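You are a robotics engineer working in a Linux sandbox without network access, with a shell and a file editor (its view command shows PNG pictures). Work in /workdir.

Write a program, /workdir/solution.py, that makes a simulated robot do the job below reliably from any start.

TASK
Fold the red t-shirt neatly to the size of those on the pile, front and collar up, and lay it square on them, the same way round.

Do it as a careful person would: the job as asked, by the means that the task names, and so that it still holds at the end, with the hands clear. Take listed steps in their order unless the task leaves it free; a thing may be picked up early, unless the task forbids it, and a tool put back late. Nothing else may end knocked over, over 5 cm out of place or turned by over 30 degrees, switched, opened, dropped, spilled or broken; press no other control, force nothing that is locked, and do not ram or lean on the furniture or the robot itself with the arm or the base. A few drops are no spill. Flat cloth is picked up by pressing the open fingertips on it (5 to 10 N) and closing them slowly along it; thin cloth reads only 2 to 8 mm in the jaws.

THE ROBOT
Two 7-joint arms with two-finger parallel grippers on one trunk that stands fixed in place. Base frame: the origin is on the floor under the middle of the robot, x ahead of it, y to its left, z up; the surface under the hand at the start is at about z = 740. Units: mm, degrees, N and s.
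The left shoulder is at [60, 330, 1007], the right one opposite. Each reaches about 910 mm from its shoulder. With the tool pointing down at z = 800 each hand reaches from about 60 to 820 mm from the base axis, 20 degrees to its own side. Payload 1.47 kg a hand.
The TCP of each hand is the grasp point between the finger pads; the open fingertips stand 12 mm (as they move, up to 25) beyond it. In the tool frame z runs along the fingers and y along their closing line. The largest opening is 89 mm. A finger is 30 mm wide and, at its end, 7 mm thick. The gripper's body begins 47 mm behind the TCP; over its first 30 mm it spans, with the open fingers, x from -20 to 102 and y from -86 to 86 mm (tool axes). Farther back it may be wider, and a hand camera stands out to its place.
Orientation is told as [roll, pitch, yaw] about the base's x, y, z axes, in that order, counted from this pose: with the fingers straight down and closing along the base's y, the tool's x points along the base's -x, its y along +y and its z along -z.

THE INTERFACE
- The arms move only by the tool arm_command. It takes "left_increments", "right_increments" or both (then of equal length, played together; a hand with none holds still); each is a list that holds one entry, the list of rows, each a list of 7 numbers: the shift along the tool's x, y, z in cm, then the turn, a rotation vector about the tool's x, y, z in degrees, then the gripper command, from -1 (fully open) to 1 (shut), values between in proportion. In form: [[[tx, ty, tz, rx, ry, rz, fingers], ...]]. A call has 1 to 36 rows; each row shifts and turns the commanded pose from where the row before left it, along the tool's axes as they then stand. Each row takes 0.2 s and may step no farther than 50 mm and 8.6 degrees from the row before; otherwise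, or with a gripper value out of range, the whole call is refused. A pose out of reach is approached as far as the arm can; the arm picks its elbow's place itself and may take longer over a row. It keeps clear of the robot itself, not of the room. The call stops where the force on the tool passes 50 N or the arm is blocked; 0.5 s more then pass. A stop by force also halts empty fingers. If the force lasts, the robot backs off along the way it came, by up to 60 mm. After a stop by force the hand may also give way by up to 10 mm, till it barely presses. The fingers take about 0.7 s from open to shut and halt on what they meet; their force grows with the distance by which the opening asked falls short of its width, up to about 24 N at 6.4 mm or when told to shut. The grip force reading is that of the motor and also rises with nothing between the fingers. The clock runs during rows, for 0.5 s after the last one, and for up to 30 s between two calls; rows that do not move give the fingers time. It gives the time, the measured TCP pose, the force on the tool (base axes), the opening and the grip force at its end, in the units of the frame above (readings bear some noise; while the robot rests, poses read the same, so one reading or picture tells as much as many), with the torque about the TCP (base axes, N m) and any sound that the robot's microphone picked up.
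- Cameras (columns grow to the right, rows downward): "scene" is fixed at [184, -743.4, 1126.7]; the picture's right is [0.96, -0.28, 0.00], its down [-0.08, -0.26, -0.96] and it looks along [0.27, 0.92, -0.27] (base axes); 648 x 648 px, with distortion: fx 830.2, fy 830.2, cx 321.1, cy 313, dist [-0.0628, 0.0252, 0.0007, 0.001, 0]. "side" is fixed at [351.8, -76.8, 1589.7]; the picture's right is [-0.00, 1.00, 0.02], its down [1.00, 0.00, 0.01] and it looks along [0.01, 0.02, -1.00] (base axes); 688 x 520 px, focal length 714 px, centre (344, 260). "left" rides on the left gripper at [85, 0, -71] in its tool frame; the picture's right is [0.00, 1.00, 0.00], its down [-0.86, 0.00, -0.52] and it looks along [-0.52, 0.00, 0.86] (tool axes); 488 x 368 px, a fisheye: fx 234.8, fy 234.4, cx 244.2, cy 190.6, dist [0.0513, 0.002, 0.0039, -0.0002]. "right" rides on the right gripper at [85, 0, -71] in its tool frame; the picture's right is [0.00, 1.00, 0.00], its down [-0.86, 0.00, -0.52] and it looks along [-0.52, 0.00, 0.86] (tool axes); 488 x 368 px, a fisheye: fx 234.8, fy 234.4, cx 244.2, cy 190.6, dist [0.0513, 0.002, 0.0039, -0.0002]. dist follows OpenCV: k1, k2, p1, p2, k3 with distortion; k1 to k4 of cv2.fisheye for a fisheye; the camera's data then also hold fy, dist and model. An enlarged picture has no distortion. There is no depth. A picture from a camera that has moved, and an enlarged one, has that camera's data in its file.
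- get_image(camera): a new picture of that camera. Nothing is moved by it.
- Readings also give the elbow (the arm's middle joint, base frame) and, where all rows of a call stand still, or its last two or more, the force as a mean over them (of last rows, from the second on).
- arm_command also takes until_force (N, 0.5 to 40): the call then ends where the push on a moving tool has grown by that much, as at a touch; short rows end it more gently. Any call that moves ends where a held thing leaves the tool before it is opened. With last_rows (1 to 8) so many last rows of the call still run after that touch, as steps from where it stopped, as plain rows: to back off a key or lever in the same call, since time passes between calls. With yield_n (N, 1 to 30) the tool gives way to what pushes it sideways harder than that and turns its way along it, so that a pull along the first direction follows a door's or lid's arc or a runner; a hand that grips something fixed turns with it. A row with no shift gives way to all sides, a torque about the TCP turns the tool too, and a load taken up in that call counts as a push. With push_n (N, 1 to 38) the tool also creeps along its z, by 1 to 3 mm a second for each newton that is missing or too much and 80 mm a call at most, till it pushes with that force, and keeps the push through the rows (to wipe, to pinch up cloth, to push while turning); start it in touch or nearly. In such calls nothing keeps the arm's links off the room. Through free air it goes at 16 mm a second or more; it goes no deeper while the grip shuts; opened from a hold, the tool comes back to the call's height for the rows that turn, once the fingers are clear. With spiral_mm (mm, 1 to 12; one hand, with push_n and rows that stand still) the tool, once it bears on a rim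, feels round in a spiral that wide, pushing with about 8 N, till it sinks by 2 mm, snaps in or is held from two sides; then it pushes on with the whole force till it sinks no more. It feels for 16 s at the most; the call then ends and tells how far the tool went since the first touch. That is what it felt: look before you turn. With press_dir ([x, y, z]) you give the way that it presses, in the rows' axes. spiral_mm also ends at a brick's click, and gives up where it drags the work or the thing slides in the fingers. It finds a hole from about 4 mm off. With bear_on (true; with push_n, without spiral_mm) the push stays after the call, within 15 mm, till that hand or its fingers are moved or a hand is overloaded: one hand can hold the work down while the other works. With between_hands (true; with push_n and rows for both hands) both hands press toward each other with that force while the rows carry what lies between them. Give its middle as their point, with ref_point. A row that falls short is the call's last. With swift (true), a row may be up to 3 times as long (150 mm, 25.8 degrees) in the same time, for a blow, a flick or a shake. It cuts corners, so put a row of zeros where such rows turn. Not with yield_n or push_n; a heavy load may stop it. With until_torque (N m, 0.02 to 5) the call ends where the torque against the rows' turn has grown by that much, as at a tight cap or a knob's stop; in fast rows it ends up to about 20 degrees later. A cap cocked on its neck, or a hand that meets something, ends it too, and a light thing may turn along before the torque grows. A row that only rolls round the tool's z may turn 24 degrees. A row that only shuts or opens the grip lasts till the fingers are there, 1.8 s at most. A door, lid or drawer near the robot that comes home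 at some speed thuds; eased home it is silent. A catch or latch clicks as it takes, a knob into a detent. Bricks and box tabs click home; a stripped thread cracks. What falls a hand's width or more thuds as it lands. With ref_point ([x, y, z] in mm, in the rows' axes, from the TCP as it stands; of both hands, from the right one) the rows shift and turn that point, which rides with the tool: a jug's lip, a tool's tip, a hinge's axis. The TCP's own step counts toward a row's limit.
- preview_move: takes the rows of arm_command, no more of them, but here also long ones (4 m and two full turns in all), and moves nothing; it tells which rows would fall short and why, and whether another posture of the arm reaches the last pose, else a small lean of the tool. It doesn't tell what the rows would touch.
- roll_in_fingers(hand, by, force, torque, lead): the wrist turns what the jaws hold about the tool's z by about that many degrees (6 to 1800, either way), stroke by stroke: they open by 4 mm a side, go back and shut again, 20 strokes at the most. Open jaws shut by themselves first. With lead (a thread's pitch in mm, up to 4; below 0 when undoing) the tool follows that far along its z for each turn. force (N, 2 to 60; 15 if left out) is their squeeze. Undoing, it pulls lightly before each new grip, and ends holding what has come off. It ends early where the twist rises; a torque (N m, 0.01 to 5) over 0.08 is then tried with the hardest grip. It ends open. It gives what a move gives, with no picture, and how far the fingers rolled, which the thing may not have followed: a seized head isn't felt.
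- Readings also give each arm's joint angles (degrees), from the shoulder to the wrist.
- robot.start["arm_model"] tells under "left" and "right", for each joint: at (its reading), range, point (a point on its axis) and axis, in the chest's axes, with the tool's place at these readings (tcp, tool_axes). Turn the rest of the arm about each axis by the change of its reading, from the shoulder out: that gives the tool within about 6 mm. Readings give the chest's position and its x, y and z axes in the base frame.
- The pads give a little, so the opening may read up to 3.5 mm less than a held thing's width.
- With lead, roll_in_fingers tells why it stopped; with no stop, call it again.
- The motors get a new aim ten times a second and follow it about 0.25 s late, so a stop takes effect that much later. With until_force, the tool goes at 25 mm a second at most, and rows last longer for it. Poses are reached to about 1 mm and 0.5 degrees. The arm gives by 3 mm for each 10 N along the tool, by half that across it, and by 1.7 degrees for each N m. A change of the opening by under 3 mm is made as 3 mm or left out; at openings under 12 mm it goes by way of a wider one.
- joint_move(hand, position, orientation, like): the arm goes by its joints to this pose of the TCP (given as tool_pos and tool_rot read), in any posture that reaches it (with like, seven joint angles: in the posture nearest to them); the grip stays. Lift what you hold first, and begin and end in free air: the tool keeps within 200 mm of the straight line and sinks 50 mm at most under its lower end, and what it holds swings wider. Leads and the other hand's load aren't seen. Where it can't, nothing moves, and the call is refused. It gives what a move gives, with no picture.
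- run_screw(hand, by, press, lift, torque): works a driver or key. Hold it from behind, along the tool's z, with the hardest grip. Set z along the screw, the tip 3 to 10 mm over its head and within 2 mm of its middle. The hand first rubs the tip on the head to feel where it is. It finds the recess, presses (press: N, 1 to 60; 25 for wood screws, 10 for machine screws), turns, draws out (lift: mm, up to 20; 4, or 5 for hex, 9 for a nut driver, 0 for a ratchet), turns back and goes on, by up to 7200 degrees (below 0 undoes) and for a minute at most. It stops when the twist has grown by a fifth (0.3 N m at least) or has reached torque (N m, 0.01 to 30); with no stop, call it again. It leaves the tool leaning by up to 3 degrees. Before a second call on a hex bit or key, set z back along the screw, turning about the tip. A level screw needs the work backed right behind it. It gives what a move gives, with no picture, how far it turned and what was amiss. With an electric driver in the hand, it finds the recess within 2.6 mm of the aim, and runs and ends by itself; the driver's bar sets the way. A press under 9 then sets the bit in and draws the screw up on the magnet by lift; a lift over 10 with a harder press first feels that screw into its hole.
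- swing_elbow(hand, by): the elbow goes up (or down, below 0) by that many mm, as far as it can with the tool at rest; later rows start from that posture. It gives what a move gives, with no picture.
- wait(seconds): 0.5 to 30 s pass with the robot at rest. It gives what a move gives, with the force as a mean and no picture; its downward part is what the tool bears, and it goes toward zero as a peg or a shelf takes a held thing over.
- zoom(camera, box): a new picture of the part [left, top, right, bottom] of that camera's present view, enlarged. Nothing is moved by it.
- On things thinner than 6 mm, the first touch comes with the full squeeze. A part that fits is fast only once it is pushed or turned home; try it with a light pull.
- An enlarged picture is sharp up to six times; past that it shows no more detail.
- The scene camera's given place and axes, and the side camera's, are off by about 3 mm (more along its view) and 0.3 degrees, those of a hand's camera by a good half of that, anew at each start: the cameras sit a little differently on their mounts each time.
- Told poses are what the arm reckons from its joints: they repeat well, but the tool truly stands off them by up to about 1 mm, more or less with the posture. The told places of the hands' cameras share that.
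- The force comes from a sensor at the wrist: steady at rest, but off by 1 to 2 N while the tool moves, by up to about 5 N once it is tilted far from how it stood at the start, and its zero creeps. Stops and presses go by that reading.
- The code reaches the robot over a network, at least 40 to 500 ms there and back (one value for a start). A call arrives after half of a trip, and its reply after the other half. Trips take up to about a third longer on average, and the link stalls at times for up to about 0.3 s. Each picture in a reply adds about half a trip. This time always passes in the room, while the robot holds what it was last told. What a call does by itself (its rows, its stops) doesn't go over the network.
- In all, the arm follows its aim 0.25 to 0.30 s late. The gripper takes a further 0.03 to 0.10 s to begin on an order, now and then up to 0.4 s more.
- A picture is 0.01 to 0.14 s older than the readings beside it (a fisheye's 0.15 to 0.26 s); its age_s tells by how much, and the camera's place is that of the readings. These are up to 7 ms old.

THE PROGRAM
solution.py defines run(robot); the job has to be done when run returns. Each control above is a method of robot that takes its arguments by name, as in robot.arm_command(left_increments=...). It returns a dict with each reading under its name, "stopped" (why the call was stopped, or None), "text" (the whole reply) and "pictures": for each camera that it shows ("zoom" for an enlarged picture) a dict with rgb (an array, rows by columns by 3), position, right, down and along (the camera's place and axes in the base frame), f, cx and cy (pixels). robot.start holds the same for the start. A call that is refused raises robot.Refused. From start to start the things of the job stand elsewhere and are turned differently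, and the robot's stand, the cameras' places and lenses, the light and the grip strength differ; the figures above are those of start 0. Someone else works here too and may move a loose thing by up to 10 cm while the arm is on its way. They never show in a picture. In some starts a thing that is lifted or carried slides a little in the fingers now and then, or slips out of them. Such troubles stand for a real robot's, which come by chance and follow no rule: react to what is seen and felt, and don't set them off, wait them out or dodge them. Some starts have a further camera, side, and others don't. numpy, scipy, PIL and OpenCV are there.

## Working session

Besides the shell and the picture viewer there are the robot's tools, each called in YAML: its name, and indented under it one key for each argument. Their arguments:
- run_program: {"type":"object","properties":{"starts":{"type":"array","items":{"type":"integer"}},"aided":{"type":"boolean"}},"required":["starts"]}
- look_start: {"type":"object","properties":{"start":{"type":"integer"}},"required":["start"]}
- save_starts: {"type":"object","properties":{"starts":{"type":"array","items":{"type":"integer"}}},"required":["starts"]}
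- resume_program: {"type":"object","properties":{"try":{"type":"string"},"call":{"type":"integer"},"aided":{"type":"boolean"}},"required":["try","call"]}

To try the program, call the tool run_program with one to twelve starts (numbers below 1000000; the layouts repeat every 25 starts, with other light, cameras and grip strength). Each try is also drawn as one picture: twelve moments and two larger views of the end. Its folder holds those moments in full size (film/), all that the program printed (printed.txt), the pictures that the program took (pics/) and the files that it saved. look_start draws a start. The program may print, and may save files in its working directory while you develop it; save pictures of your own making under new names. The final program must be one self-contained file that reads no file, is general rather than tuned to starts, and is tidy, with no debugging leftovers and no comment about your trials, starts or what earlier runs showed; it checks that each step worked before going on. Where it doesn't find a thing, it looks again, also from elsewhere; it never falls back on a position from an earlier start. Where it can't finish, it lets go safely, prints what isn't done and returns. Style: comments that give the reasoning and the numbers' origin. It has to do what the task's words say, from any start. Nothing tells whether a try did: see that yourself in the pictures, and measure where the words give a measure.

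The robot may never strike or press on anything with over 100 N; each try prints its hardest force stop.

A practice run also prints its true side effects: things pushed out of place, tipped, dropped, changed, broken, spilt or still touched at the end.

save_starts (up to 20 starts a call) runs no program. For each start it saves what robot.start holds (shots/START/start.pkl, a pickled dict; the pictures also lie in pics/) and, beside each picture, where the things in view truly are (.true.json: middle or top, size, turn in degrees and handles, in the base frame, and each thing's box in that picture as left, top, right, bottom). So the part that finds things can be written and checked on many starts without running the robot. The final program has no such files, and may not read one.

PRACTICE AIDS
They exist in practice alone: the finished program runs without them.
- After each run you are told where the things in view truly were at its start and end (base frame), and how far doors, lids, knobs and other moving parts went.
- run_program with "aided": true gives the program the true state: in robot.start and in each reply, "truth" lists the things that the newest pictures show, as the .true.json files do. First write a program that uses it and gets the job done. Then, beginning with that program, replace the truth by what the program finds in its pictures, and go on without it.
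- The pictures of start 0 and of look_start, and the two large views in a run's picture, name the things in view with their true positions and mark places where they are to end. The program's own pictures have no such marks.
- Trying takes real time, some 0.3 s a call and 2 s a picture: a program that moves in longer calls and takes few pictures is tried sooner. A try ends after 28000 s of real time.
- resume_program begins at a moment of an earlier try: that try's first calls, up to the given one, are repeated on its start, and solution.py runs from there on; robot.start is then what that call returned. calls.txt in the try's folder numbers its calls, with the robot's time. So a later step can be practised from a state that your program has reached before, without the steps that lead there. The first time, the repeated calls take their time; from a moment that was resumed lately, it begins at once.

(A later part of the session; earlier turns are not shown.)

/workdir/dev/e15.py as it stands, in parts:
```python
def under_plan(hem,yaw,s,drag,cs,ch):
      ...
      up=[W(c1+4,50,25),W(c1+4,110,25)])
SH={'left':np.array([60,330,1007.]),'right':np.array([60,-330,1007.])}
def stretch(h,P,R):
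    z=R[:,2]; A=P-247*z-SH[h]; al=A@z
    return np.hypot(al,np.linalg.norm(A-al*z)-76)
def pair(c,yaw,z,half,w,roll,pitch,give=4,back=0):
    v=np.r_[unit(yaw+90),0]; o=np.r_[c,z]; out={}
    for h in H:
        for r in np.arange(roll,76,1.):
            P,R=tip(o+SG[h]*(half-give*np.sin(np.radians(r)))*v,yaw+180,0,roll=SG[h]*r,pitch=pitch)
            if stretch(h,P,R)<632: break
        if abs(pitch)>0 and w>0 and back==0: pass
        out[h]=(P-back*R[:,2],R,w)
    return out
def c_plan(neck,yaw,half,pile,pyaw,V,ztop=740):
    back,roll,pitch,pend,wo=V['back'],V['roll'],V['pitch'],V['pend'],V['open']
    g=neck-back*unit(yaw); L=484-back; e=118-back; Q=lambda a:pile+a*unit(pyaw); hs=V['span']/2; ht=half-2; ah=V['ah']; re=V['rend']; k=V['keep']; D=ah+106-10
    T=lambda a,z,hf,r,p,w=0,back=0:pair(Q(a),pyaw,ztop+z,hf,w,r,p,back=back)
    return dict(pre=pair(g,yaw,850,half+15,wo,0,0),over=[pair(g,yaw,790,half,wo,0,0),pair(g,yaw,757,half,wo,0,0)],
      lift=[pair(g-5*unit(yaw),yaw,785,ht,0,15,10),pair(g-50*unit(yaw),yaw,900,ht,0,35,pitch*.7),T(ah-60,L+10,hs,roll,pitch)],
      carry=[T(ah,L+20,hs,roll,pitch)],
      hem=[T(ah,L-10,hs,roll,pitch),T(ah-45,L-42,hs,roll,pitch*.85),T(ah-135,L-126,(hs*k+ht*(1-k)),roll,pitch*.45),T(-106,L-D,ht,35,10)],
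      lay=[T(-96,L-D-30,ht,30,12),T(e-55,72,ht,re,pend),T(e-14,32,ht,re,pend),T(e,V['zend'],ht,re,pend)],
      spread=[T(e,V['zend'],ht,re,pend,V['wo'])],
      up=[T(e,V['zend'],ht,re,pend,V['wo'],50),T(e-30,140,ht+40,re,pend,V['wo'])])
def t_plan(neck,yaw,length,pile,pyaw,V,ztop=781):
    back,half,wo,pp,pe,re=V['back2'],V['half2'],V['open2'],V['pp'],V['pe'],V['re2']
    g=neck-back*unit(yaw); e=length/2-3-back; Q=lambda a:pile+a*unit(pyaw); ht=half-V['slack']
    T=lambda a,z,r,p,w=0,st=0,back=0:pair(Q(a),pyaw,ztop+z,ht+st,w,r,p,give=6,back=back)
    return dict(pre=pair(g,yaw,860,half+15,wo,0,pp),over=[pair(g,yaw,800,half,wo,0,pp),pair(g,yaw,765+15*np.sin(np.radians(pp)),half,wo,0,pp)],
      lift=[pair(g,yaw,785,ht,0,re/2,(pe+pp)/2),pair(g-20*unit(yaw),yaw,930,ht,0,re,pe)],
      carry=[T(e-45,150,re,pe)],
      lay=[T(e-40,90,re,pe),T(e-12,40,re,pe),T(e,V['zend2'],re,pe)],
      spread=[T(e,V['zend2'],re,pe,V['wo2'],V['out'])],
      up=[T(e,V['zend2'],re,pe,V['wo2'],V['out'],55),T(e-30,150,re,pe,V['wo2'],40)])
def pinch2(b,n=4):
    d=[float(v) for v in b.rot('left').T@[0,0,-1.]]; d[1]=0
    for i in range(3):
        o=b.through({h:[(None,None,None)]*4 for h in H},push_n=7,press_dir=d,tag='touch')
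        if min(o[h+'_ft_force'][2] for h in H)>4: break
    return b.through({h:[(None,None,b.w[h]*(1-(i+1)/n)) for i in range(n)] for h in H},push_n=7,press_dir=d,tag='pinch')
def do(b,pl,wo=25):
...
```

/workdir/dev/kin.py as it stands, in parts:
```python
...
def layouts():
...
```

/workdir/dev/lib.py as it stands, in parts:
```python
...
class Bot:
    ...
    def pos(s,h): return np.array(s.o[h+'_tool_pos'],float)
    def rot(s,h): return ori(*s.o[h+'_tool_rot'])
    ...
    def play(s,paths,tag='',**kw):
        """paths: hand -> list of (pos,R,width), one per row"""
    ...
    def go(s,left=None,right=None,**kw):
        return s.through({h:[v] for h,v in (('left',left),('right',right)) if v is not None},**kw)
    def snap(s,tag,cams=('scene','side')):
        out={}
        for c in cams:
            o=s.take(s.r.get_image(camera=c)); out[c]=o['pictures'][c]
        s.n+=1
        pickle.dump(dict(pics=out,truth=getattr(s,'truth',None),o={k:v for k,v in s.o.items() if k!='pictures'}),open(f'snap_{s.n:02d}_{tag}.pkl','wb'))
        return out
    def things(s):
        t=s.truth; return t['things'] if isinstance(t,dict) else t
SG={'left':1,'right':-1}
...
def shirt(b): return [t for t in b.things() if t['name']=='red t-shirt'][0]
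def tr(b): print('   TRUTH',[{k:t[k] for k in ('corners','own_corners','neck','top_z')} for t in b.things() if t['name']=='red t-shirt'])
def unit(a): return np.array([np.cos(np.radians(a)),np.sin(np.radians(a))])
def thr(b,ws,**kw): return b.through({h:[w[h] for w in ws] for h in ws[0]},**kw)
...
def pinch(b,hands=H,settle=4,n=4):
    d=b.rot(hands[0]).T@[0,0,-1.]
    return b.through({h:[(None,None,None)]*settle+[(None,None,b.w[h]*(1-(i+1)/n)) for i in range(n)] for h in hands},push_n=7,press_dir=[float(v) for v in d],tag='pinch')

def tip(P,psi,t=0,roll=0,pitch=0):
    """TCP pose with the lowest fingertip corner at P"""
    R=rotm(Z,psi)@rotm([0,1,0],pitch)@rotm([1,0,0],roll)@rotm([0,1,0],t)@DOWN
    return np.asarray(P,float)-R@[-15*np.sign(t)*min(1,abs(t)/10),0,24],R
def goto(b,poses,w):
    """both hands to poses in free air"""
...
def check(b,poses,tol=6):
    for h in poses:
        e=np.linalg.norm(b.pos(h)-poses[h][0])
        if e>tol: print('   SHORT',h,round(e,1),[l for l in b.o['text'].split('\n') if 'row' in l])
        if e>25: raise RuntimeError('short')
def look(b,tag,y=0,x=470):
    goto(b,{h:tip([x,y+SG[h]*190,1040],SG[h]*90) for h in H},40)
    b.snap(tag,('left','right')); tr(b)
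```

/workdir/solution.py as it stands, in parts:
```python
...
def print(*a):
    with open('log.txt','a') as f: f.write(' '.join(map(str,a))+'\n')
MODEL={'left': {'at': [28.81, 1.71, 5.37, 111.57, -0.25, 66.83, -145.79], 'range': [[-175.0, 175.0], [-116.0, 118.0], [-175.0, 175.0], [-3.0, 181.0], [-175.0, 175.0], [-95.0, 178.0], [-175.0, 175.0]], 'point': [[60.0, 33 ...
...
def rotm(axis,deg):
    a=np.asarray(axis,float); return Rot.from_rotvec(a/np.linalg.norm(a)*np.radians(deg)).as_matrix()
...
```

View /workdir/tmp/o2.png

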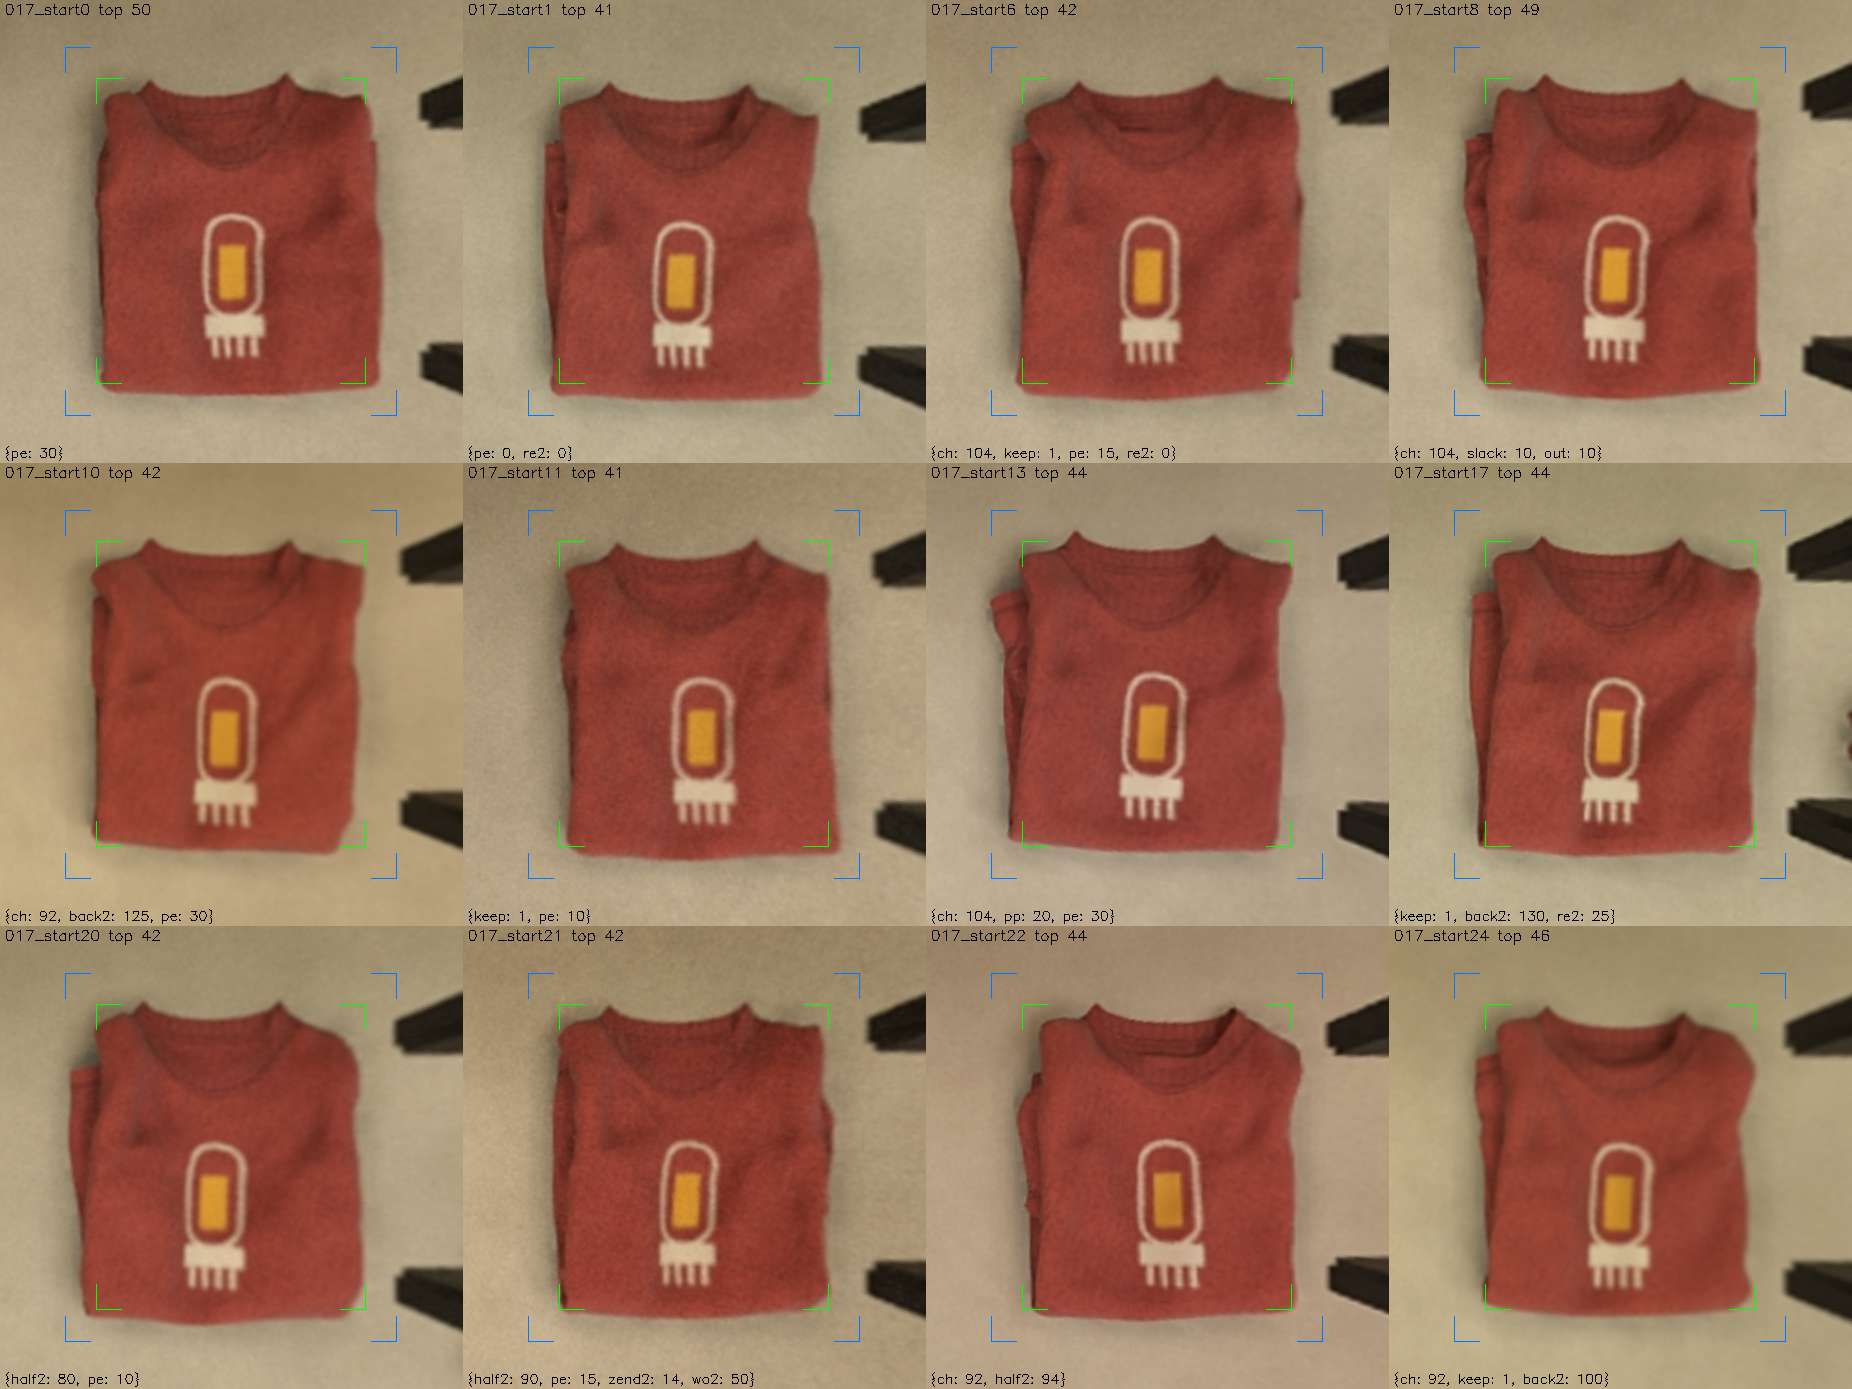

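View /workdir/tmp/o.png

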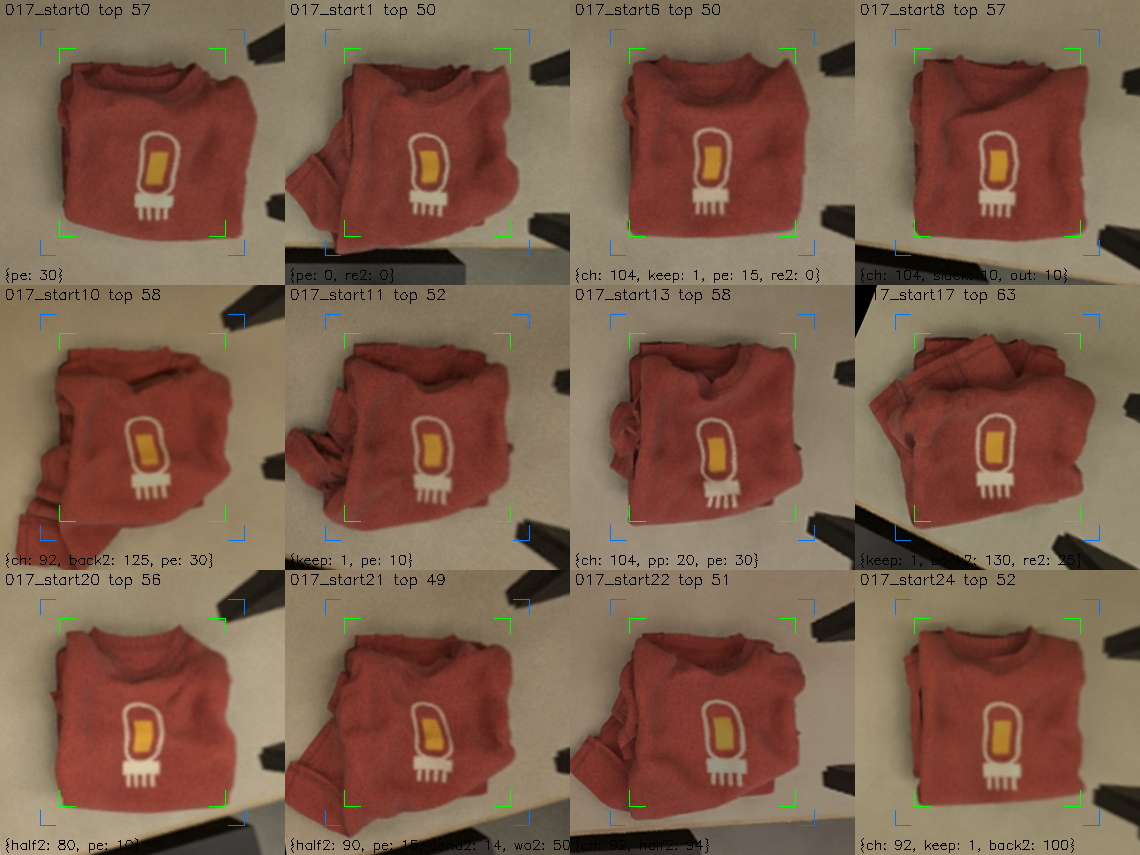

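```bash
cd /workdir; sed -n '/^def pair/,/^def do/p' dev/e13.py; grep -n "^D=\|^VAR" -A2 dev/e13.py | cut -c1-600; for d in runs/015_*; do echo $d $(grep -h "SHORT\|refused" $d/log.txt | cut -c1-220); done
```

```text
46:D=dict(back=80,inset=34,roll=35,pitch=50,pend=30,rend=25,open=44,give=4,slack=25,c0=106)
47:VAR={(204,36):dict(slack=0),(271,32):{},(210,149):dict(slack=50),(206,44):dict(inset=22,slack=40),(240,32):dict(inset=22,slack=65),(238,206):dict(inset=46,slack=0),
48-     (226,136):dict(c0=112,slack=40),(262,88):dict(c0=112,inset=46,slack=15),(230,80):dict(open=32),(274,84):dict(roll=55,rend=50),(249,102):dict(back=100),(244,35):dict(roll=20,rend=5)}
49-def variant(hem): return {**D,**VAR[min(VAR,key=lambda k:np.linalg.norm(hem-k))]}
runs/015_start14 SHORT left 14.8 time_s: 72.4 left_tool_pos: [621.7, 61.9, 778.7] left_tool_rot: [0.7, -0.1, 175.1] left_ft_force: [2.3, 15.6, -0.4] left_mean force: [2.64, 15.55, -0.6] left_wrist_torque: [-0.73, 0.08, -0.02] left_wid SHORT right 13.7 time_s: 72.4 left_tool_pos: [621.7, 61.9, 778.7] left_tool_rot: [0.7, -0.1, 175.1] left_ft_force: [2.3, 15.6, -0.4] left_mean force: [2.64, 15.55, -0.6] left_wrist_torque: [-0.73, 0.08, -0.02] left_wi
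runs/015_start15
runs/015_start16
runs/015_start2
runs/015_start23
runs/015_start3 SHORT left 8.7 time_s: 64.9 left_tool_pos: [662.0, 80.7, 777.8] left_tool_rot: [0.3, -0.6, -178.5] left_ft_force: [0.3, 8.7, -1.1] left_mean force: [0.82, 9.0, -1.33] left_wrist_torque: [-0.34, 0.06, -0.05] left_width SHORT right 9.1 time_s: 64.9 left_tool_pos: [662.0, 80.7, 777.8] left_tool_rot: [0.3, -0.6, -178.5] left_ft_force: [0.3, 8.7, -1.1] left_mean force: [0.82, 9.0, -1.33] left_wrist_torque: [-0.34, 0.06, -0.05] left_widt
runs/015_start4
runs/015_start5
runs/015_start6
runs/015_start7
runs/015_start8 SHORT left 101.6 time_s: 99.2 left_tool_pos: [306.6, -353.2, 895.4] left_tool_rot: [34.5, 23.8, -170.1] left_ft_force: [2.6, -1.1, 1.5] left_wrist_torque: [-0.2, 0.29, -0.26] left_width: 6.1 left_grip_force: 11.8 left
runs/015_start9
```

```bash
cd /workdir; sed -n '12,45p' dev/e13.py | cut -c1-260; grep -h "out of reach\|meet" runs/015_start8/log.txt runs/015_start15/log.txt | grep -oE "(left|right) hand[^']*" | cut -c1-250; tail -4 runs/015_start15/log.txt | cut -c1-220;  tail -4 runs/015_start8/log.txt | cut -c1-220; cat runs/017_start0/calls.txt | cut -c1-100 | sed -n '1,12p'
```

```text
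    def W(c,yaw,z,w,st=0,rl=0,rr=None,p=0):
        v=np.r_[unit(yaw+90),0]; o=np.r_[c,z]; rr=rl if rr is None else rr
        f=lambda r:half+st-V['give']*np.sin(np.radians(r))
        return {'left':(*tip(o+f(rl)*v,yaw+180,0,roll=rl,pitch=p),w),'right':(*tip(o-f(rr)*v,yaw+180,0,roll=-rr,pitch=p),w)}
    g=neck-back*unit(yaw); L=484-back; e=110-back
    Q=lambda a:pile+a*unit(pyaw)
    d=np.linalg.norm(Q(120)+half*unit(pyaw+90)-[60,330]); rl=max(roll,float(np.clip((d-600)*.25,20,60)))
    d=np.linalg.norm(Q(e)+half*unit(pyaw+90)-[60,330]); re=max(V['rend'],float(np.clip((d-660)*.3,10,60)))
    k=dict(rl=rl,rr=roll); ke=dict(rl=re,rr=V['rend'])
    mid=np.array([480,g[1]]); sl=-2-V['slack']/2; ah=125
    return dict(pre=W(g,yaw,850,wo,15),over=[W(g,yaw,790,wo),W(g,yaw,757,wo)],
      lift=[W(g-5*unit(yaw),yaw,785,0,-2,15,p=10),W(g-70*unit(yaw),yaw,900,0,-2,roll,p=pitch*.7),W(mid,yaw,ztop+L+20,0,sl,p=pitch,**k)],
      carry=[W(Q(ah),pyaw,ztop+L+20,0,sl,p=pitch,**k)],
      hem=[W(Q(ah),pyaw,ztop+L-10,0,sl,p=pitch,**k),W(Q(ah-45),pyaw,ztop+L-42,0,sl,p=pitch*.85,**k),W(Q(-10),pyaw,ztop+L-130,0,sl*.6,p=pitch*.45,**k),W(Q(-102),pyaw,ztop+L-222,0,-2,rl=rl,rr=max(roll,40),p=8)],
      lay=[W(Q(-92),pyaw,ztop+L-250,0,-2,rl=rl,rr=max(roll,40),p=10),W(Q(e-55),pyaw,ztop+72,0,-2,p=pend,**ke),W(Q(e-14),pyaw,ztop+32,0,-2,p=pend,**ke),W(Q(e),pyaw,ztop+26,0,-2,p=pend,**ke)],
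      up=[W(Q(e-10),pyaw,ztop+70,26,15,p=pend,**ke),W(Q(e-30),pyaw,ztop+140,26,40,p=pend,**ke)])
def pinch2(b,n=4):
    d=[float(v) for v in b.rot('left').T@[0,0,-1.]]
    for i in range(3):
        o=b.through({h:[(None,None,None)]*4 for h in H},push_n=7,press_dir=d,tag='touch')
        if min(o[h+'_ft_force'][2] for h in H)>4: break
    return b.through({h:[(None,None,b.w[h]*(1-(i+1)/n)) for i in range(n)] for h in H},push_n=7,press_dir=d,tag='pinch')
def do(b,pl,wo=25):
    goto(b,{h:pl['pre'][h][:2] for h in pl['pre']},40)
    thr(b,pl['over'],hold=2,tag='over'); check(b,pl['over'][-1])
    pinch2(b) if pl.get('snap') else pinch(b,H,settle=4)
    if pl.get('snap'): b.snap('pinched',('left','right'))
    for k in ('lift','carry','hem','lay','down'):
        if k not in pl: continue
        thr(b,pl[k],step=25,hold=3 if k=='carry' else 1,tag=k); check(b,pl[k][-1],10)
        if pl.get('snap') and k!='lift': b.snap(k,('scene','right')); tr(b)
    b.go(left=(None,None,wo),right=(None,None,wo),nmin=2,hold=1,tag='open')
    thr(b,pl['up'],tag='up')
def ang(v): return np.degrees(np.arctan2(v[1],v[0]))
left hand out of reach, approached as far as the arm can: row 6 (row 6: the arm would meet the other arm; short by 10.0 mm and 3.0 degrees) right_tool_pos: [337.8, -501.4, 888.1] right_tool_rot: [-28.2, 26.1, -171.7] right_ft_force: [-0.6, 3.5, 0.4] 
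   jm left [ 450.  250. 1064.] [ 12. -16.  -0. 117.   0.  78. -78.] 0.0
   jm right [ 433. -392. 1084.] [ -9. -19.  -0. 117.   0.  82. -99.] 0.0
   TRUTH [{'corners': [[280.0, -404.0, 798.0], [364.0, -585.0, 789.0], [563.0, -507.0, 786.0], [462.0, -296.0, 781.0]], 'own_corners': [[493.0, -343.0, 791.0], [559.0, -486.0, 793.0], [417.0, -497.0, 786.0], [386.0, -427
   jm left [ 431. -207.  860.] [  48.   32.   -4.  116.  130.   57. -154.] 0.0
[lay] t=99.2 real=1281 stop=None
     left [306.6, -353.2, 895.4] [34.5, 23.8, -170.1] F [2.6, -1.1, 1.5] w 6.1 11.8 q [-78.5, -40.9, 145.5, 97.4, 9.0, 10.4, 75.4]
     right [337.8, -501.4, 888.1] [-28.2, 26.1, -171.7] F [-0.6, 3.5, 0.4] w 5.2 27.8 q [-48.0, -10.6, -5.4, 145.8, 37.2, 66.0, -90.1]
   SHORT left 101.6 time_s: 99.2 left_tool_pos: [306.6, -353.2, 895.4] left_tool_rot: [34.5, 23.8, -170.1] left_ft_force: [2.6, -1.1, 1.5] left_wrist_torque: [-0.2, 0.29, -0.26] left_width: 6.1 left_grip_force: 11.8 left
1 4.2 s joint_move
2 9.5 s joint_move
3 11.4 s arm_command
4 19.7 s arm_command
5 22.9 s arm_command
6 27.0 s arm_command
7 28.9 s arm_command
8 30.8 s arm_command
9 33.5 s joint_move
10 37.3 s joint_move
11 37.6 s get_image
12 38.1 s get_image
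```

```bash
cd /workdir; python - <<'E'
import sys; sys.path.insert(0,'.')
import solution as S, numpy as np
m=S.MODEL['right']
for q4 in (25,30,35,45,150,160,165,170,175,180):
    q=[0,0,0,q4,0,0,0]
    R=np.eye(3); t=np.zeros(3)
    for a,p,q0,qi in list(zip(m['axis'],m['point'],m['at'],q))[:4]:
        r=S.rotm(a,qi-q0); p=np.array(p); t=t+R@(p-r@p); R=R@r
    print(q4,np.linalg.norm(R@np.array(m['point'][4])+t-m['point'][0]).round())
E
python - <<'E'
import pickle,numpy as np,glob
for i in range(0,25,2):
    s=pickle.load(open(f'/workdir/shots/{i}/start.pkl','rb')); m=s['arm_model']
    print(i,s['chest position'],s['chest axes'][0],m['left']['point'][0],m['right']['point'][0],np.round(s['left_tool_pos']),np.round(s['right_tool_pos']),list(s['pictures']))
print([k for k in s])
print({k:v for k,v in s['pictures']['left'].items() if k!='rgb'})
E
```

```text
25 649.0
30 648.0
35 645.0
45 637.0
150 293.0
160 242.0
165 217.0
170 191.0
175 165.0
180 139.0
0 [0.0, -0.1, 1007.0] [1.0, 0.0004, 0.0] [60.0, 330.0, 0.0] [60.0, -330.0, 0.0] [459.  60. 987.] [ 427. -310. 1020.] ['scene', 'right', 'left', 'side']
2 [0.1, -0.1, 1007.0] [1.0, 0.0004, 0.0] [60.0, 330.0, 0.0] [60.0, -330.0, 0.0] [ 430.  169. 1003.] [ 460. -208. 1008.] ['scene', 'right', 'left', 'side']
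4 [-0.0, -0.0, 1007.2] [1.0, 0.0004, 0.0] [60.0, 330.0, 0.0] [60.0, -330.0, 0.0] [ 425.  279. 1041.] [ 449. -113. 1043.] ['scene', 'right', 'left', 'side']
6 [0.0, -0.1, 1006.9] [1.0, 0.0004, 0.0] [60.0, 330.0, 0.0] [60.0, -330.0, 0.0] [ 430.  171. 1061.] [ 571. -206.  988.] ['scene', 'right', 'left', 'side']
8 [-0.0, -0.1, 1007.0] [1.0, 0.0004, 0.0] [60.0, 330.0, 0.0] [60.0, -330.0, 0.0] [ 404.  226. 1033.] [ 439. -148. 1038.] ['scene', 'right', 'left', 'side']
10 [0.1, 0.1, 1006.9] [1.0, 0.0004, 0.0] [60.0, 330.0, 0.0] [60.0, -330.0, 0.0] [ 435.  155. 1044.] [ 439. -150. 1026.] ['scene', 'right', 'left', 'side']
12 [-0.1, 0.2, 1006.9] [1.0, 0.0, 0.0] [60.0, 330.0, 0.0] [60.0, -330.0, 0.0] [ 475.  322. 1014.] [ 444. -130.  981.] ['scene', 'right', 'left', 'side']
14 [0.0, 0.1, 1007.2] [1.0, 0.0, 0.0] [60.0, 330.0, 0.0] [60.0, -330.0, 0.0] [ 414.  338. 1034.] [ 382.  -87. 1075.] ['scene', 'right', 'left', 'side']
16 [-0.1, -0.0, 1007.0] [1.0, 0.0004, 0.0] [60.0, 330.0, 0.0] [60.0, -330.0, 0.0] [ 494.  355. 1051.] [458. -65. 978.] ['scene', 'right', 'left', 'side']
18 [-0.1, 0.1, 1006.9] [1.0, 0.0004, 0.0] [60.0, 330.0, 0.0] [60.0, -330.0, 0.0] [ 429.  174. 1040.] [ 372. -123. 1075.] ['scene', 'right', 'left', 'side']
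20 [-0.1, 0.2, 1007.0] [1.0, 0.0, 0.0] [60.0, 330.0, 0.0] [60.0, -330.0, 0.0] [ 450.  302. 1023.] [ 380.  -90. 1076.] ['scene', 'right', 'left', 'side']
22 [-0.1, 0.0, 1006.9] [1.0, 0.0004, 0.0] [60.0, 330.0, 0.0] [60.0, -330.0, 0.0] [ 372.  124. 1071.] [ 400. -234. 1039.] ['scene', 'right', 'left', 'side']
24 [-0.0, -0.0, 1007.0] [1.0, 0.0004, 0.0] [60.0, 330.0, 0.0] [60.0, -330.0, 0.0] [ 469.  255. 1019.] [ 429. -173. 1042.] ['scene', 'right', 'left', 'side']
['stopped', 'text', 'time_s', 'left_tool_pos', 'left_tool_rot', 'left_ft_force', 'left_wrist_torque', 'left_width', 'left_grip_force', 'left_joint angles', 'left_elbow', 'right_tool_pos', 'right_tool_rot', 'right_ft_force', 'right_wrist_torque', 'right_width', 'right_grip_force', 'right_joint angles', 'right_elbow', 'chest position', 'chest axes', 'pictures', 'arm_model']
{'position': array([ 383.1,  254.9, 1089.7]), 'right': array([-1.3e-03,  1.0e+00, -9.0e-04]), 'down': array([0.856 , 0.0016, 0.5169]), 'along': array([ 5.169e-01, -1.000e-04, -8.560e-01]), 'f': 234.8, 'cx': 244.2, 'cy': 190.6, 'fy': 234.4, 'dist': array([ 0.0513,  0.002 ,  0.0039, -0.0002]), 'model': 'fisheye', 'age_s': 0.203}
```

```bash
cd /workdir; python - <<'E'
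src=open('dev/e15.py').read()
under=src[:src.index("SH={")]
pin=src[src.index("def pinch2"):src.index("def do(")]
new=under+pin+'''
SH={'left':np.array([60,330,1007.]),'right':np.array([60,-330,1007.])}
OTHER={'left':'right','right':'left'}
ROLLS,PITCHES=np.meshgrid(np.arange(0,71.,2),np.arange(-10,91.,2),indexing='ij')
def misfit(h,P,yaw,K,lim):
    r,p=np.radians(ROLLS),np.radians(PITCHES); u=np.r_[unit(yaw),0]; v=np.r_[unit(yaw+90),0]
    d=(np.cos(r)*np.sin(p))[...,None]*u-(SG[h]*np.sin(r))[...,None]*v-(np.cos(r)*np.cos(p))[...,None]*Z
    W=P-271*d; A=W-SH[h]; al=(A*d).sum(-1); st=np.hypot(al,np.linalg.norm(A-al[...,None]*d,axis=-1)-76)
    oth=np.linalg.norm((W-SH[OTHER[h]])[...,:2],axis=-1); own=np.linalg.norm(A[...,:2],axis=-1)
    return np.maximum(st-lim,0)+np.maximum(K[1]-st,0)+np.maximum(K[0]-oth,0)+np.maximum(K[2]-own,0)
def pair(c,yaw,z,half,w,roll,pitch,K=(245,205,200),back=0,lim=636,rmin=0):
    v=np.r_[unit(yaw+90),0]; o=np.r_[c,z]
    mis={h:misfit(h,o+SG[h]*half*v,yaw,K,lim) for h in H}
    cost={h:(ROLLS-roll)**2+1000*mis[h]+1e6*(ROLLS<rmin) for h in H}
    j=np.argmin(sum(cost[h].min(0) for h in H)+2*(PITCHES[0]-pitch)**2); out={}; bad=0; info=[PITCHES[0,j]]
    for h in H:
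        i=np.argmin(cost[h][:,j]); r=ROLLS[i,j]; bad+=mis[h][i,j]; info.append(r)
        P,R=tip(o+SG[h]*(half-4*np.sin(np.radians(r)))*v,yaw+180,0,roll=SG[h]*r,pitch=PITCHES[i,j]); out[h]=(P-back*R[:,2],R,w)
    pair.bad=bad; pair.log.append([int(x) for x in info]+[int(bad)])
    return out
pair.log=[]
def c_plan(neck,yaw,pile,pyaw,K,ztop=781):
    back,half,wo,ah,hs=80,84,44,110,32
    g=neck-back*unit(yaw); L=484-back; e=117-back; Q=lambda a:pile+a*unit(pyaw); ht=half-2; D=ah+106-10
    T=lambda a,z,hf,r,p,w=0,**k:pair(Q(a),pyaw,ztop+z,hf,w,r,p,K,rmin=40 if hf<60 else 0,**k)
    for ar in range(ah,-60,-5):
        far=T(ar,L+20,hs,50,50,lim=630)
        if pair.bad==0: break
    pair.log=[]
    G=lambda c,z,hf,w,r,p:pair(c,yaw,z,hf,w,r,p,(0,0,0),lim=640)
    pl=dict(pre=G(g,850,half+15,wo,0,0),over=[G(g,790,half,wo,0,0),G(g,757,half,wo,0,0)],
      lift=[G(g-5*unit(yaw),785,ht,0,14,10),G(g-50*unit(yaw),900,ht,0,36,36),G(np.array([540,g[1]]),ztop+L+20,hs,0,50,50)],
      carry=[T(ar,L+20,hs,50,50,lim=630)])
    if ar>=ah-15: pl['hem']=[T(ar,L-10,hs,50,50),T(ar-45,L-42,hs,50,42),T(ar-135,L-126,hs,50,22),T(-106,L-D,ht,36,10)]
    else: pl['hem']=[T(ar-20,L-(ah-10-ar+20),hs,50,40),T(-106,L-D,ht,36,10)]
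    pl.update(lay=[T(-96,L-D-30,ht,30,12),T((e-55-96)/2,(L-D-30+72)/2,ht,26,20),T(e-55,72,ht,20,30),T(e-14,32,ht,20,30),T(e,22,ht,20,30,lim=639)],
      spread=[T(e,22,ht,20,30,wo,lim=639)],up=[T(e,22,ht,20,30,wo,lim=639,back=55),T(e-30,150,ht+40,30,20,wo)])
    pl['ar']=ar; pl['log']=pair.log[5:]
    return pl
def preview(b,ws):
    args={}
    for h in H:
        p,R=b.pos(h),b.rot(h); rows=[]
        for w in ws:
            q,Q,_=w[h]; rows.append([float(v) for v in (*(R.T@(q-p)/10),*np.degrees(Rot.from_matrix(R.T@Q).as_rotvec()),1)]); p,R=q,Q
        args[h+'_increments']=[rows]
    return b.r.preview_move(**args)['text'][:420].replace('\\n',' | ')
def do(b,pl,wo=25):
    goto(b,{h:pl['pre'][h][:2] for h in pl['pre']},40)
    thr(b,pl['over'],hold=2,tag='over'); check(b,pl['over'][-1])
    pinch(b,H,settle=4)
    for k in ('lift','lay'):
        thr(b,pl[k],step=25,hold=1,tag=k); check(b,pl[k][-1],10)
    b.go(left=(None,None,wo),right=(None,None,wo),nmin=2,hold=1,tag='open')
    thr(b,pl['up'],tag='up')
def ang(v): return np.degrees(np.arctan2(v[1],v[0]))
def shift(w,d): return {h:(w[h][0]+d,*w[h][1:]) for h in w}
def hemlog(b,tag,pile,pyaw):
    b.snap(tag,('right',)); M=np.array([[*unit(pyaw),0],[*unit(pyaw+90),0],Z])
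    return [(M@(np.array(p)-[*pile,781])).round().astype(int).tolist() for p in shirt(b)['own_corners'][:2]]
KS=[(245,205,200),(270,215,215),(290,225,230),(220,195,180)]
def run(robot):
    b=Bot(robot); rng=np.random.default_rng(int(abs(robot.start['pictures']['scene']['position']).sum()*10))
    oc=np.array(shirt(b)['own_corners'])[:,:2]; hem=(oc[0]+oc[1])/2; v=oc[0]-oc[1]; yaw=ang(v)-90
    pl=max([t for t in b.things() if t['name']!='red t-shirt'],key=lambda t:t['centre'][2]); pile=np.array(pl['centre'][:2]); pyaw=pl['yaw']+90
    print('VARIANT {}'); print('PILE',pile[0],pile[1],pyaw)
    y=(hem+240*unit(yaw))[1]; s=-1 if y>0 else 1
    do(b,under_plan(hem,yaw,s,max(abs(y),25),113,98))
    look(b,'a')
    oc=np.array(shirt(b)['own_corners'])[:,:2]; corner=oc[1 if s>0 else 0]; neck=np.array(shirt(b)['neck'][:2])
    yaw=ang(neck-corner)-s*ang([484,182.5]); hem=corner+s*182.5*unit(yaw+90)
    do(b,under_plan(hem,yaw,-s,8,113,98))
    look(b,'b')
    cs=np.array(shirt(b)['corners'])[:,:2]; cs=cs[np.argsort(cs[:,0])]; neck=np.array(shirt(b)['neck'][:2]); hem=cs[:2].mean(0); yaw=ang(neck-hem)
    pl=c_plan(neck,yaw,pile,pyaw,KS[0])
    goto(b,{h:pl['pre'][h][:2] for h in H},40)
    thr(b,pl['over'],hold=2,tag='over'); pinch2(b)
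    thr(b,pl['lift'],step=25,hold=1,tag='lift'); check(b,pl['lift'][-1],10)
    best=None
    for K in KS:
        p=c_plan(neck,yaw,pile,pyaw,K); t=preview(b,p['carry']+p['hem']+p['lay']); print('PREVIEW',K,p['ar'],p['log'],t)
        if best is None and t.startswith('every'): best=p
    pl=best or pl; far=pl['carry'][0]; u=np.r_[unit(pyaw),0]
    if pl['ar']>=95:
        thr(b,[far],step=25,hold=3,tag='carry'); check(b,far,10)
        thr(b,pl['hem'],step=25,hold=1,tag='hem'); check(b,pl['hem'][-1],10); print('HEM static',pl['ar'],hemlog(b,'hem',pile,pyaw))
    else:
        DR=[(45,50,40),(20,50,50),(0,50,50),(70,60,0),(30,100,0)]
        for k in range(7):
            dl,dr=(rng.choice([70,100,130]),DR[rng.integers(5)]) if k<6 else (110,DR[0])
            w0=shift(far,-dl*u); thr(b,[w0],step=25,hold=10,tag='carry'); check(b,w0,10)
            if k==0: print('HANG',pl['ar']-dl,hemlog(b,'hang',pile,pyaw))
            room=(far['left'][0][2]-pl['hem'][0]['left'][0][2]); rows=[shift(far,-dl*u*f) for f in (2/3,1/3,0)]+[shift(far,-min(z,125)*Z) for z in np.cumsum(dr)]
            t0=b.o['time_s']; b.play({h:[r[h] for r in rows] for h in H},tag='swing',**({'swift':True} if max(dr)>50 else {})); dt=b.o['time_s']-t0; check(b,rows[-1],10)
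            h1=hemlog(b,'landed',pile,pyaw)
            thr(b,pl['hem'],step=25,hold=1,tag='hem'); check(b,pl['hem'][-1],10)
            print('HEM',pl['ar'],dl,dr,round(dt,1),h1,hemlog(b,'hem',pile,pyaw))
            if k<6: thr(b,[pl['hem'][0]],step=30,tag='relift')
    thr(b,pl['lay'],step=25,hold=1,tag='lay'); check(b,pl['lay'][-1],10)
    thr(b,pl['spread'],nmin=4,hold=1,tag='spread'); thr(b,pl['up'],tag='up')
    goto(b,{'left':tip([450,250,1040],90),'right':tip([pile[0],pile[1]+45,1060],-90)},40)
    b.snap('d',('right',)); tr(b)
    goto(b,{'left':tip([pile[0],pile[1]+210,840],95,78)},40); b.snap('e',('left',))
'''
open('dev/e16.py','w').write(new)
s=open('dev/lib.py').read()
s=s.replace("[l for l in b.o['text'].split('\\n') if 'row' in l]","[l[l.index('row')-60:][:200] for l in b.o['text'].split('\\n') if 'row ' in l]")
open('dev/lib.py','w').write(s)
E
cat dev/lib.py dev/e16.py > solution.py; cat > tmp/k5.py <<'E'
import sys; sys.path.insert(0,'.'); sys.path.insert(0,'dev')
import solution as S, numpy as np, kin
for i,(s,p) in enumerate(kin.layouts()):
    pl=S.c_plan(np.array([715.,20]),0,np.array(p[0]['centre'][:2]),p[0]['yaw']+90,S.KS[0])
    print(i,pl['ar'],' '.join('%d/%d/%d'%tuple(l[:3])+('!%d'%l[3] if l[3] else '') for l in pl['log'][1:-3]))
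E
python tmp/k5.py
```

```text
0 -45 64/64/50 40/50/50 10/36/36 12/30/30 20/26/26 30/24/20 36/32/20 38/36/20
1 110 50/50/50 50/50/50 42/50/50 22/50/50 10/38/36 12/38/30 16/34/26 28/34/22 28/26/20 28/24/20
2 110 50/50/50 50/50/50 42/50/50 22/50/50 8/38/36 10/36/30 16/30/26 26/30/20 30/20/20 30/20/20
3 110 50/50/50 50/50/50 42/50/50 22/50/50 10/36/36 12/30/30 20/26/26 28/20/20 30/20/20 30/20/20
4 110 50/50/50 50/50/50 42/50/50 22/50/50 10/36/36 10/32/30 18/28/26 26/24/20 30/20/20 30/20/20
5 110 50/50/50 50/50/50 42/50/50 22/50/50 10/36/36 12/30/30 20/26/26 30/20/20 30/20/20 30/20/20
6 105 72/56/50 54/54/50 42/50/50 22/50/50 10/36/36 12/30/30 20/26/26 30/20/20 30/20/20 30/20/20
7 110 50/50/50 50/50/50 42/50/50 22/50/50 10/36/36 12/30/30 20/26/26 30/20/20 30/20/20 30/20/20
8 110 50/50/50 50/50/50 42/50/50 20/56/50 2/54/36 0/48/30 6/40/26 14/36/20 20/28/20 22/26/20
9 110 50/50/50 50/50/50 42/50/50 22/50/50 10/36/36 12/30/30 20/26/26 28/22/20 30/20/20 30/20/20
10 5 80/48/50 40/50/50 10/36/36 12/30/30 20/26/26 30/20/20 34/26/20 38/28/20
11 -55 10/70/42!7 -2/50/50 -10/36/36 -6/32/30 4/30/26 14/30/20 24/30/20 28/28/20
12 110 50/50/50 50/50/50 42/50/50 22/50/50 10/36/36 12/30/30 20/26/26 26/20/30 28/20/20 30/20/20
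13 -45 72/70/50 40/50/50 10/36/36 12/30/30 20/28/26 32/26/20 34/30/20 32/32/20
14 110 50/50/50 50/50/50 42/50/50 22/50/50 10/36/36 12/30/30 20/26/26 30/20/20 30/20/20 30/20/20
15 110 50/50/50 50/50/50 42/50/50 10/56/50 -10/22/36!1 -8/22/30 2/18/26 10/20/20 20/18/20 24/16/20
16 110 50/50/50 50/50/50 42/50/50 22/50/50 10/36/36 12/30/30 20/26/26 30/20/20 30/20/20 30/20/20
17 110 50/50/50 50/50/50 42/50/50 22/54/50 2/52/36 2/48/30 8/40/26 16/36/20 22/28/20 24/26/20
18 110 72/48/50 60/50/50 42/50/50 22/50/50 10/36/36 12/30/30 20/26/26 28/20/22 30/20/20 30/20/20
19 110 50/50/50 50/50/50 42/50/50 22/50/50 10/36/36 12/30/30 20/28/26 26/24/30 28/20/26 28/20/24
20 110 50/50/50 50/50/50 42/50/50 22/50/50 10/36/36 12/30/32 10/26/30 14/20/36 22/20/36 24/20/34
21 110 50/50/50 50/50/50 42/50/50 22/50/50 10/36/36 12/30/30 20/26/26 26/20/28 28/20/22 30/20/22
22 105 62/60/50 52/52/50 42/50/50 22/52/50 2/44/36 2/40/30 12/40/26 22/38/20 24/26/20 28/26/20
23 110 50/50/50 50/50/50 42/50/50 22/50/50 10/36/36 12/30/30 20/26/26 30/20/20 30/20/20 30/20/20
24 75 70/62/50 40/50/50 10/36/36 12/30/30 20/26/26 30/20/20 30/20/20 30/20/20
```

```bash
cd /workdir; python - <<'E'
s=open('dev/e16.py').read()
s=s.replace("""    T=lambda a,z,hf,r,p,w=0,**k:pair(Q(a),pyaw,ztop+z,hf,w,r,p,K,rmin=40 if hf<60 else 0,**k)
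    for ar in range(ah,-60,-5):
        far=T(ar,L+20,hs,50,50,lim=630)
        if pair.bad==0: break
""","""    T=lambda a,z,hf,r,p,w=0,off=0,**k:pair(Q(a)+off*unit(pyaw+90),pyaw,ztop+z,hf,w,r,p,K,rmin=40 if hf<60 else 0,**k)
    for hs,off in ((32,0),(42,3),(50,6)):
        for ar in range(ah,-60,-5):
            far=T(ar,L+15,hs,50,50,lim=639,off=off)
            if pair.bad==0: break
        if ar>=105: break
""").replace("carry=[T(ar,L+20,hs,50,50,lim=630)])","carry=[T(ar,L+15,hs,50,50,lim=639,off=off)])").replace("[T(ar,L-10,hs,50,50),T(ar-45,L-42,hs,50,42),","[T(ar,L-10,hs,50,50,lim=639,off=off),T(ar-45,L-42,hs,50,42,off=off),").replace("np.arange(0,71.,2)","np.arange(0,77.,2)").replace("pl['ar']=ar; pl['log']=pair.log[5:]","pl['ar']=ar; pl['log']=[[hs,off,0,0]]+pair.log[6:]")
s=s.replace("rng.choice([70,100,130])","rng.choice([60,90,120])").replace("(110,DR[0])","(100,DR[0])")
open('dev/e16.py','w').write(s)
E
cat dev/lib.py dev/e16.py > solution.py; sed -i 's/\[1:-3\]/[:-3]/' tmp/k5.py; python tmp/k5.py | grep -E "^(0|6|10|11|13|15|18|22|24) "
```

```text
0 15 50/6/0 72/56/50 40/50/50 10/36/36 12/30/30 20/26/26 30/24/20 36/32/20 38/36/20
6 110 32/0/0 60/58/50 52/56/50 42/50/50 22/50/50 10/36/36 12/30/30 20/26/26 30/20/20 30/20/20 30/20/20
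10 30 50/6/0 72/50/50 44/50/50 10/36/36 12/30/30 20/26/26 30/20/20 34/26/20 38/28/20
11 110 50/6/0 54/64/50 54/58/50 42/54/50 18/56/50 -10/36/36 -6/32/30 4/30/26 14/30/20 24/30/20 28/28/20
13 40 50/6/0 60/68/50 42/54/50 10/36/36 12/30/30 20/28/26 32/26/20 34/30/20 32/32/20
15 110 32/0/0 50/50/50 50/50/50 42/50/50 10/56/50 -10/22/36!1 -8/22/30 2/18/26 10/20/20 20/18/20 24/16/20
18 110 32/0/0 64/50/50 58/50/50 42/50/50 22/50/50 10/36/36 12/30/30 20/26/26 28/20/22 30/20/20 30/20/20
22 110 32/0/0 56/54/50 52/52/50 42/50/50 22/50/50 2/44/36 2/40/30 12/40/26 22/38/20 24/26/20 28/26/20
24 110 42/3/0 68/56/50 58/56/50 42/50/50 22/50/50 10/36/36 12/30/30 20/26/26 30/20/20 30/20/20 30/20/20
```

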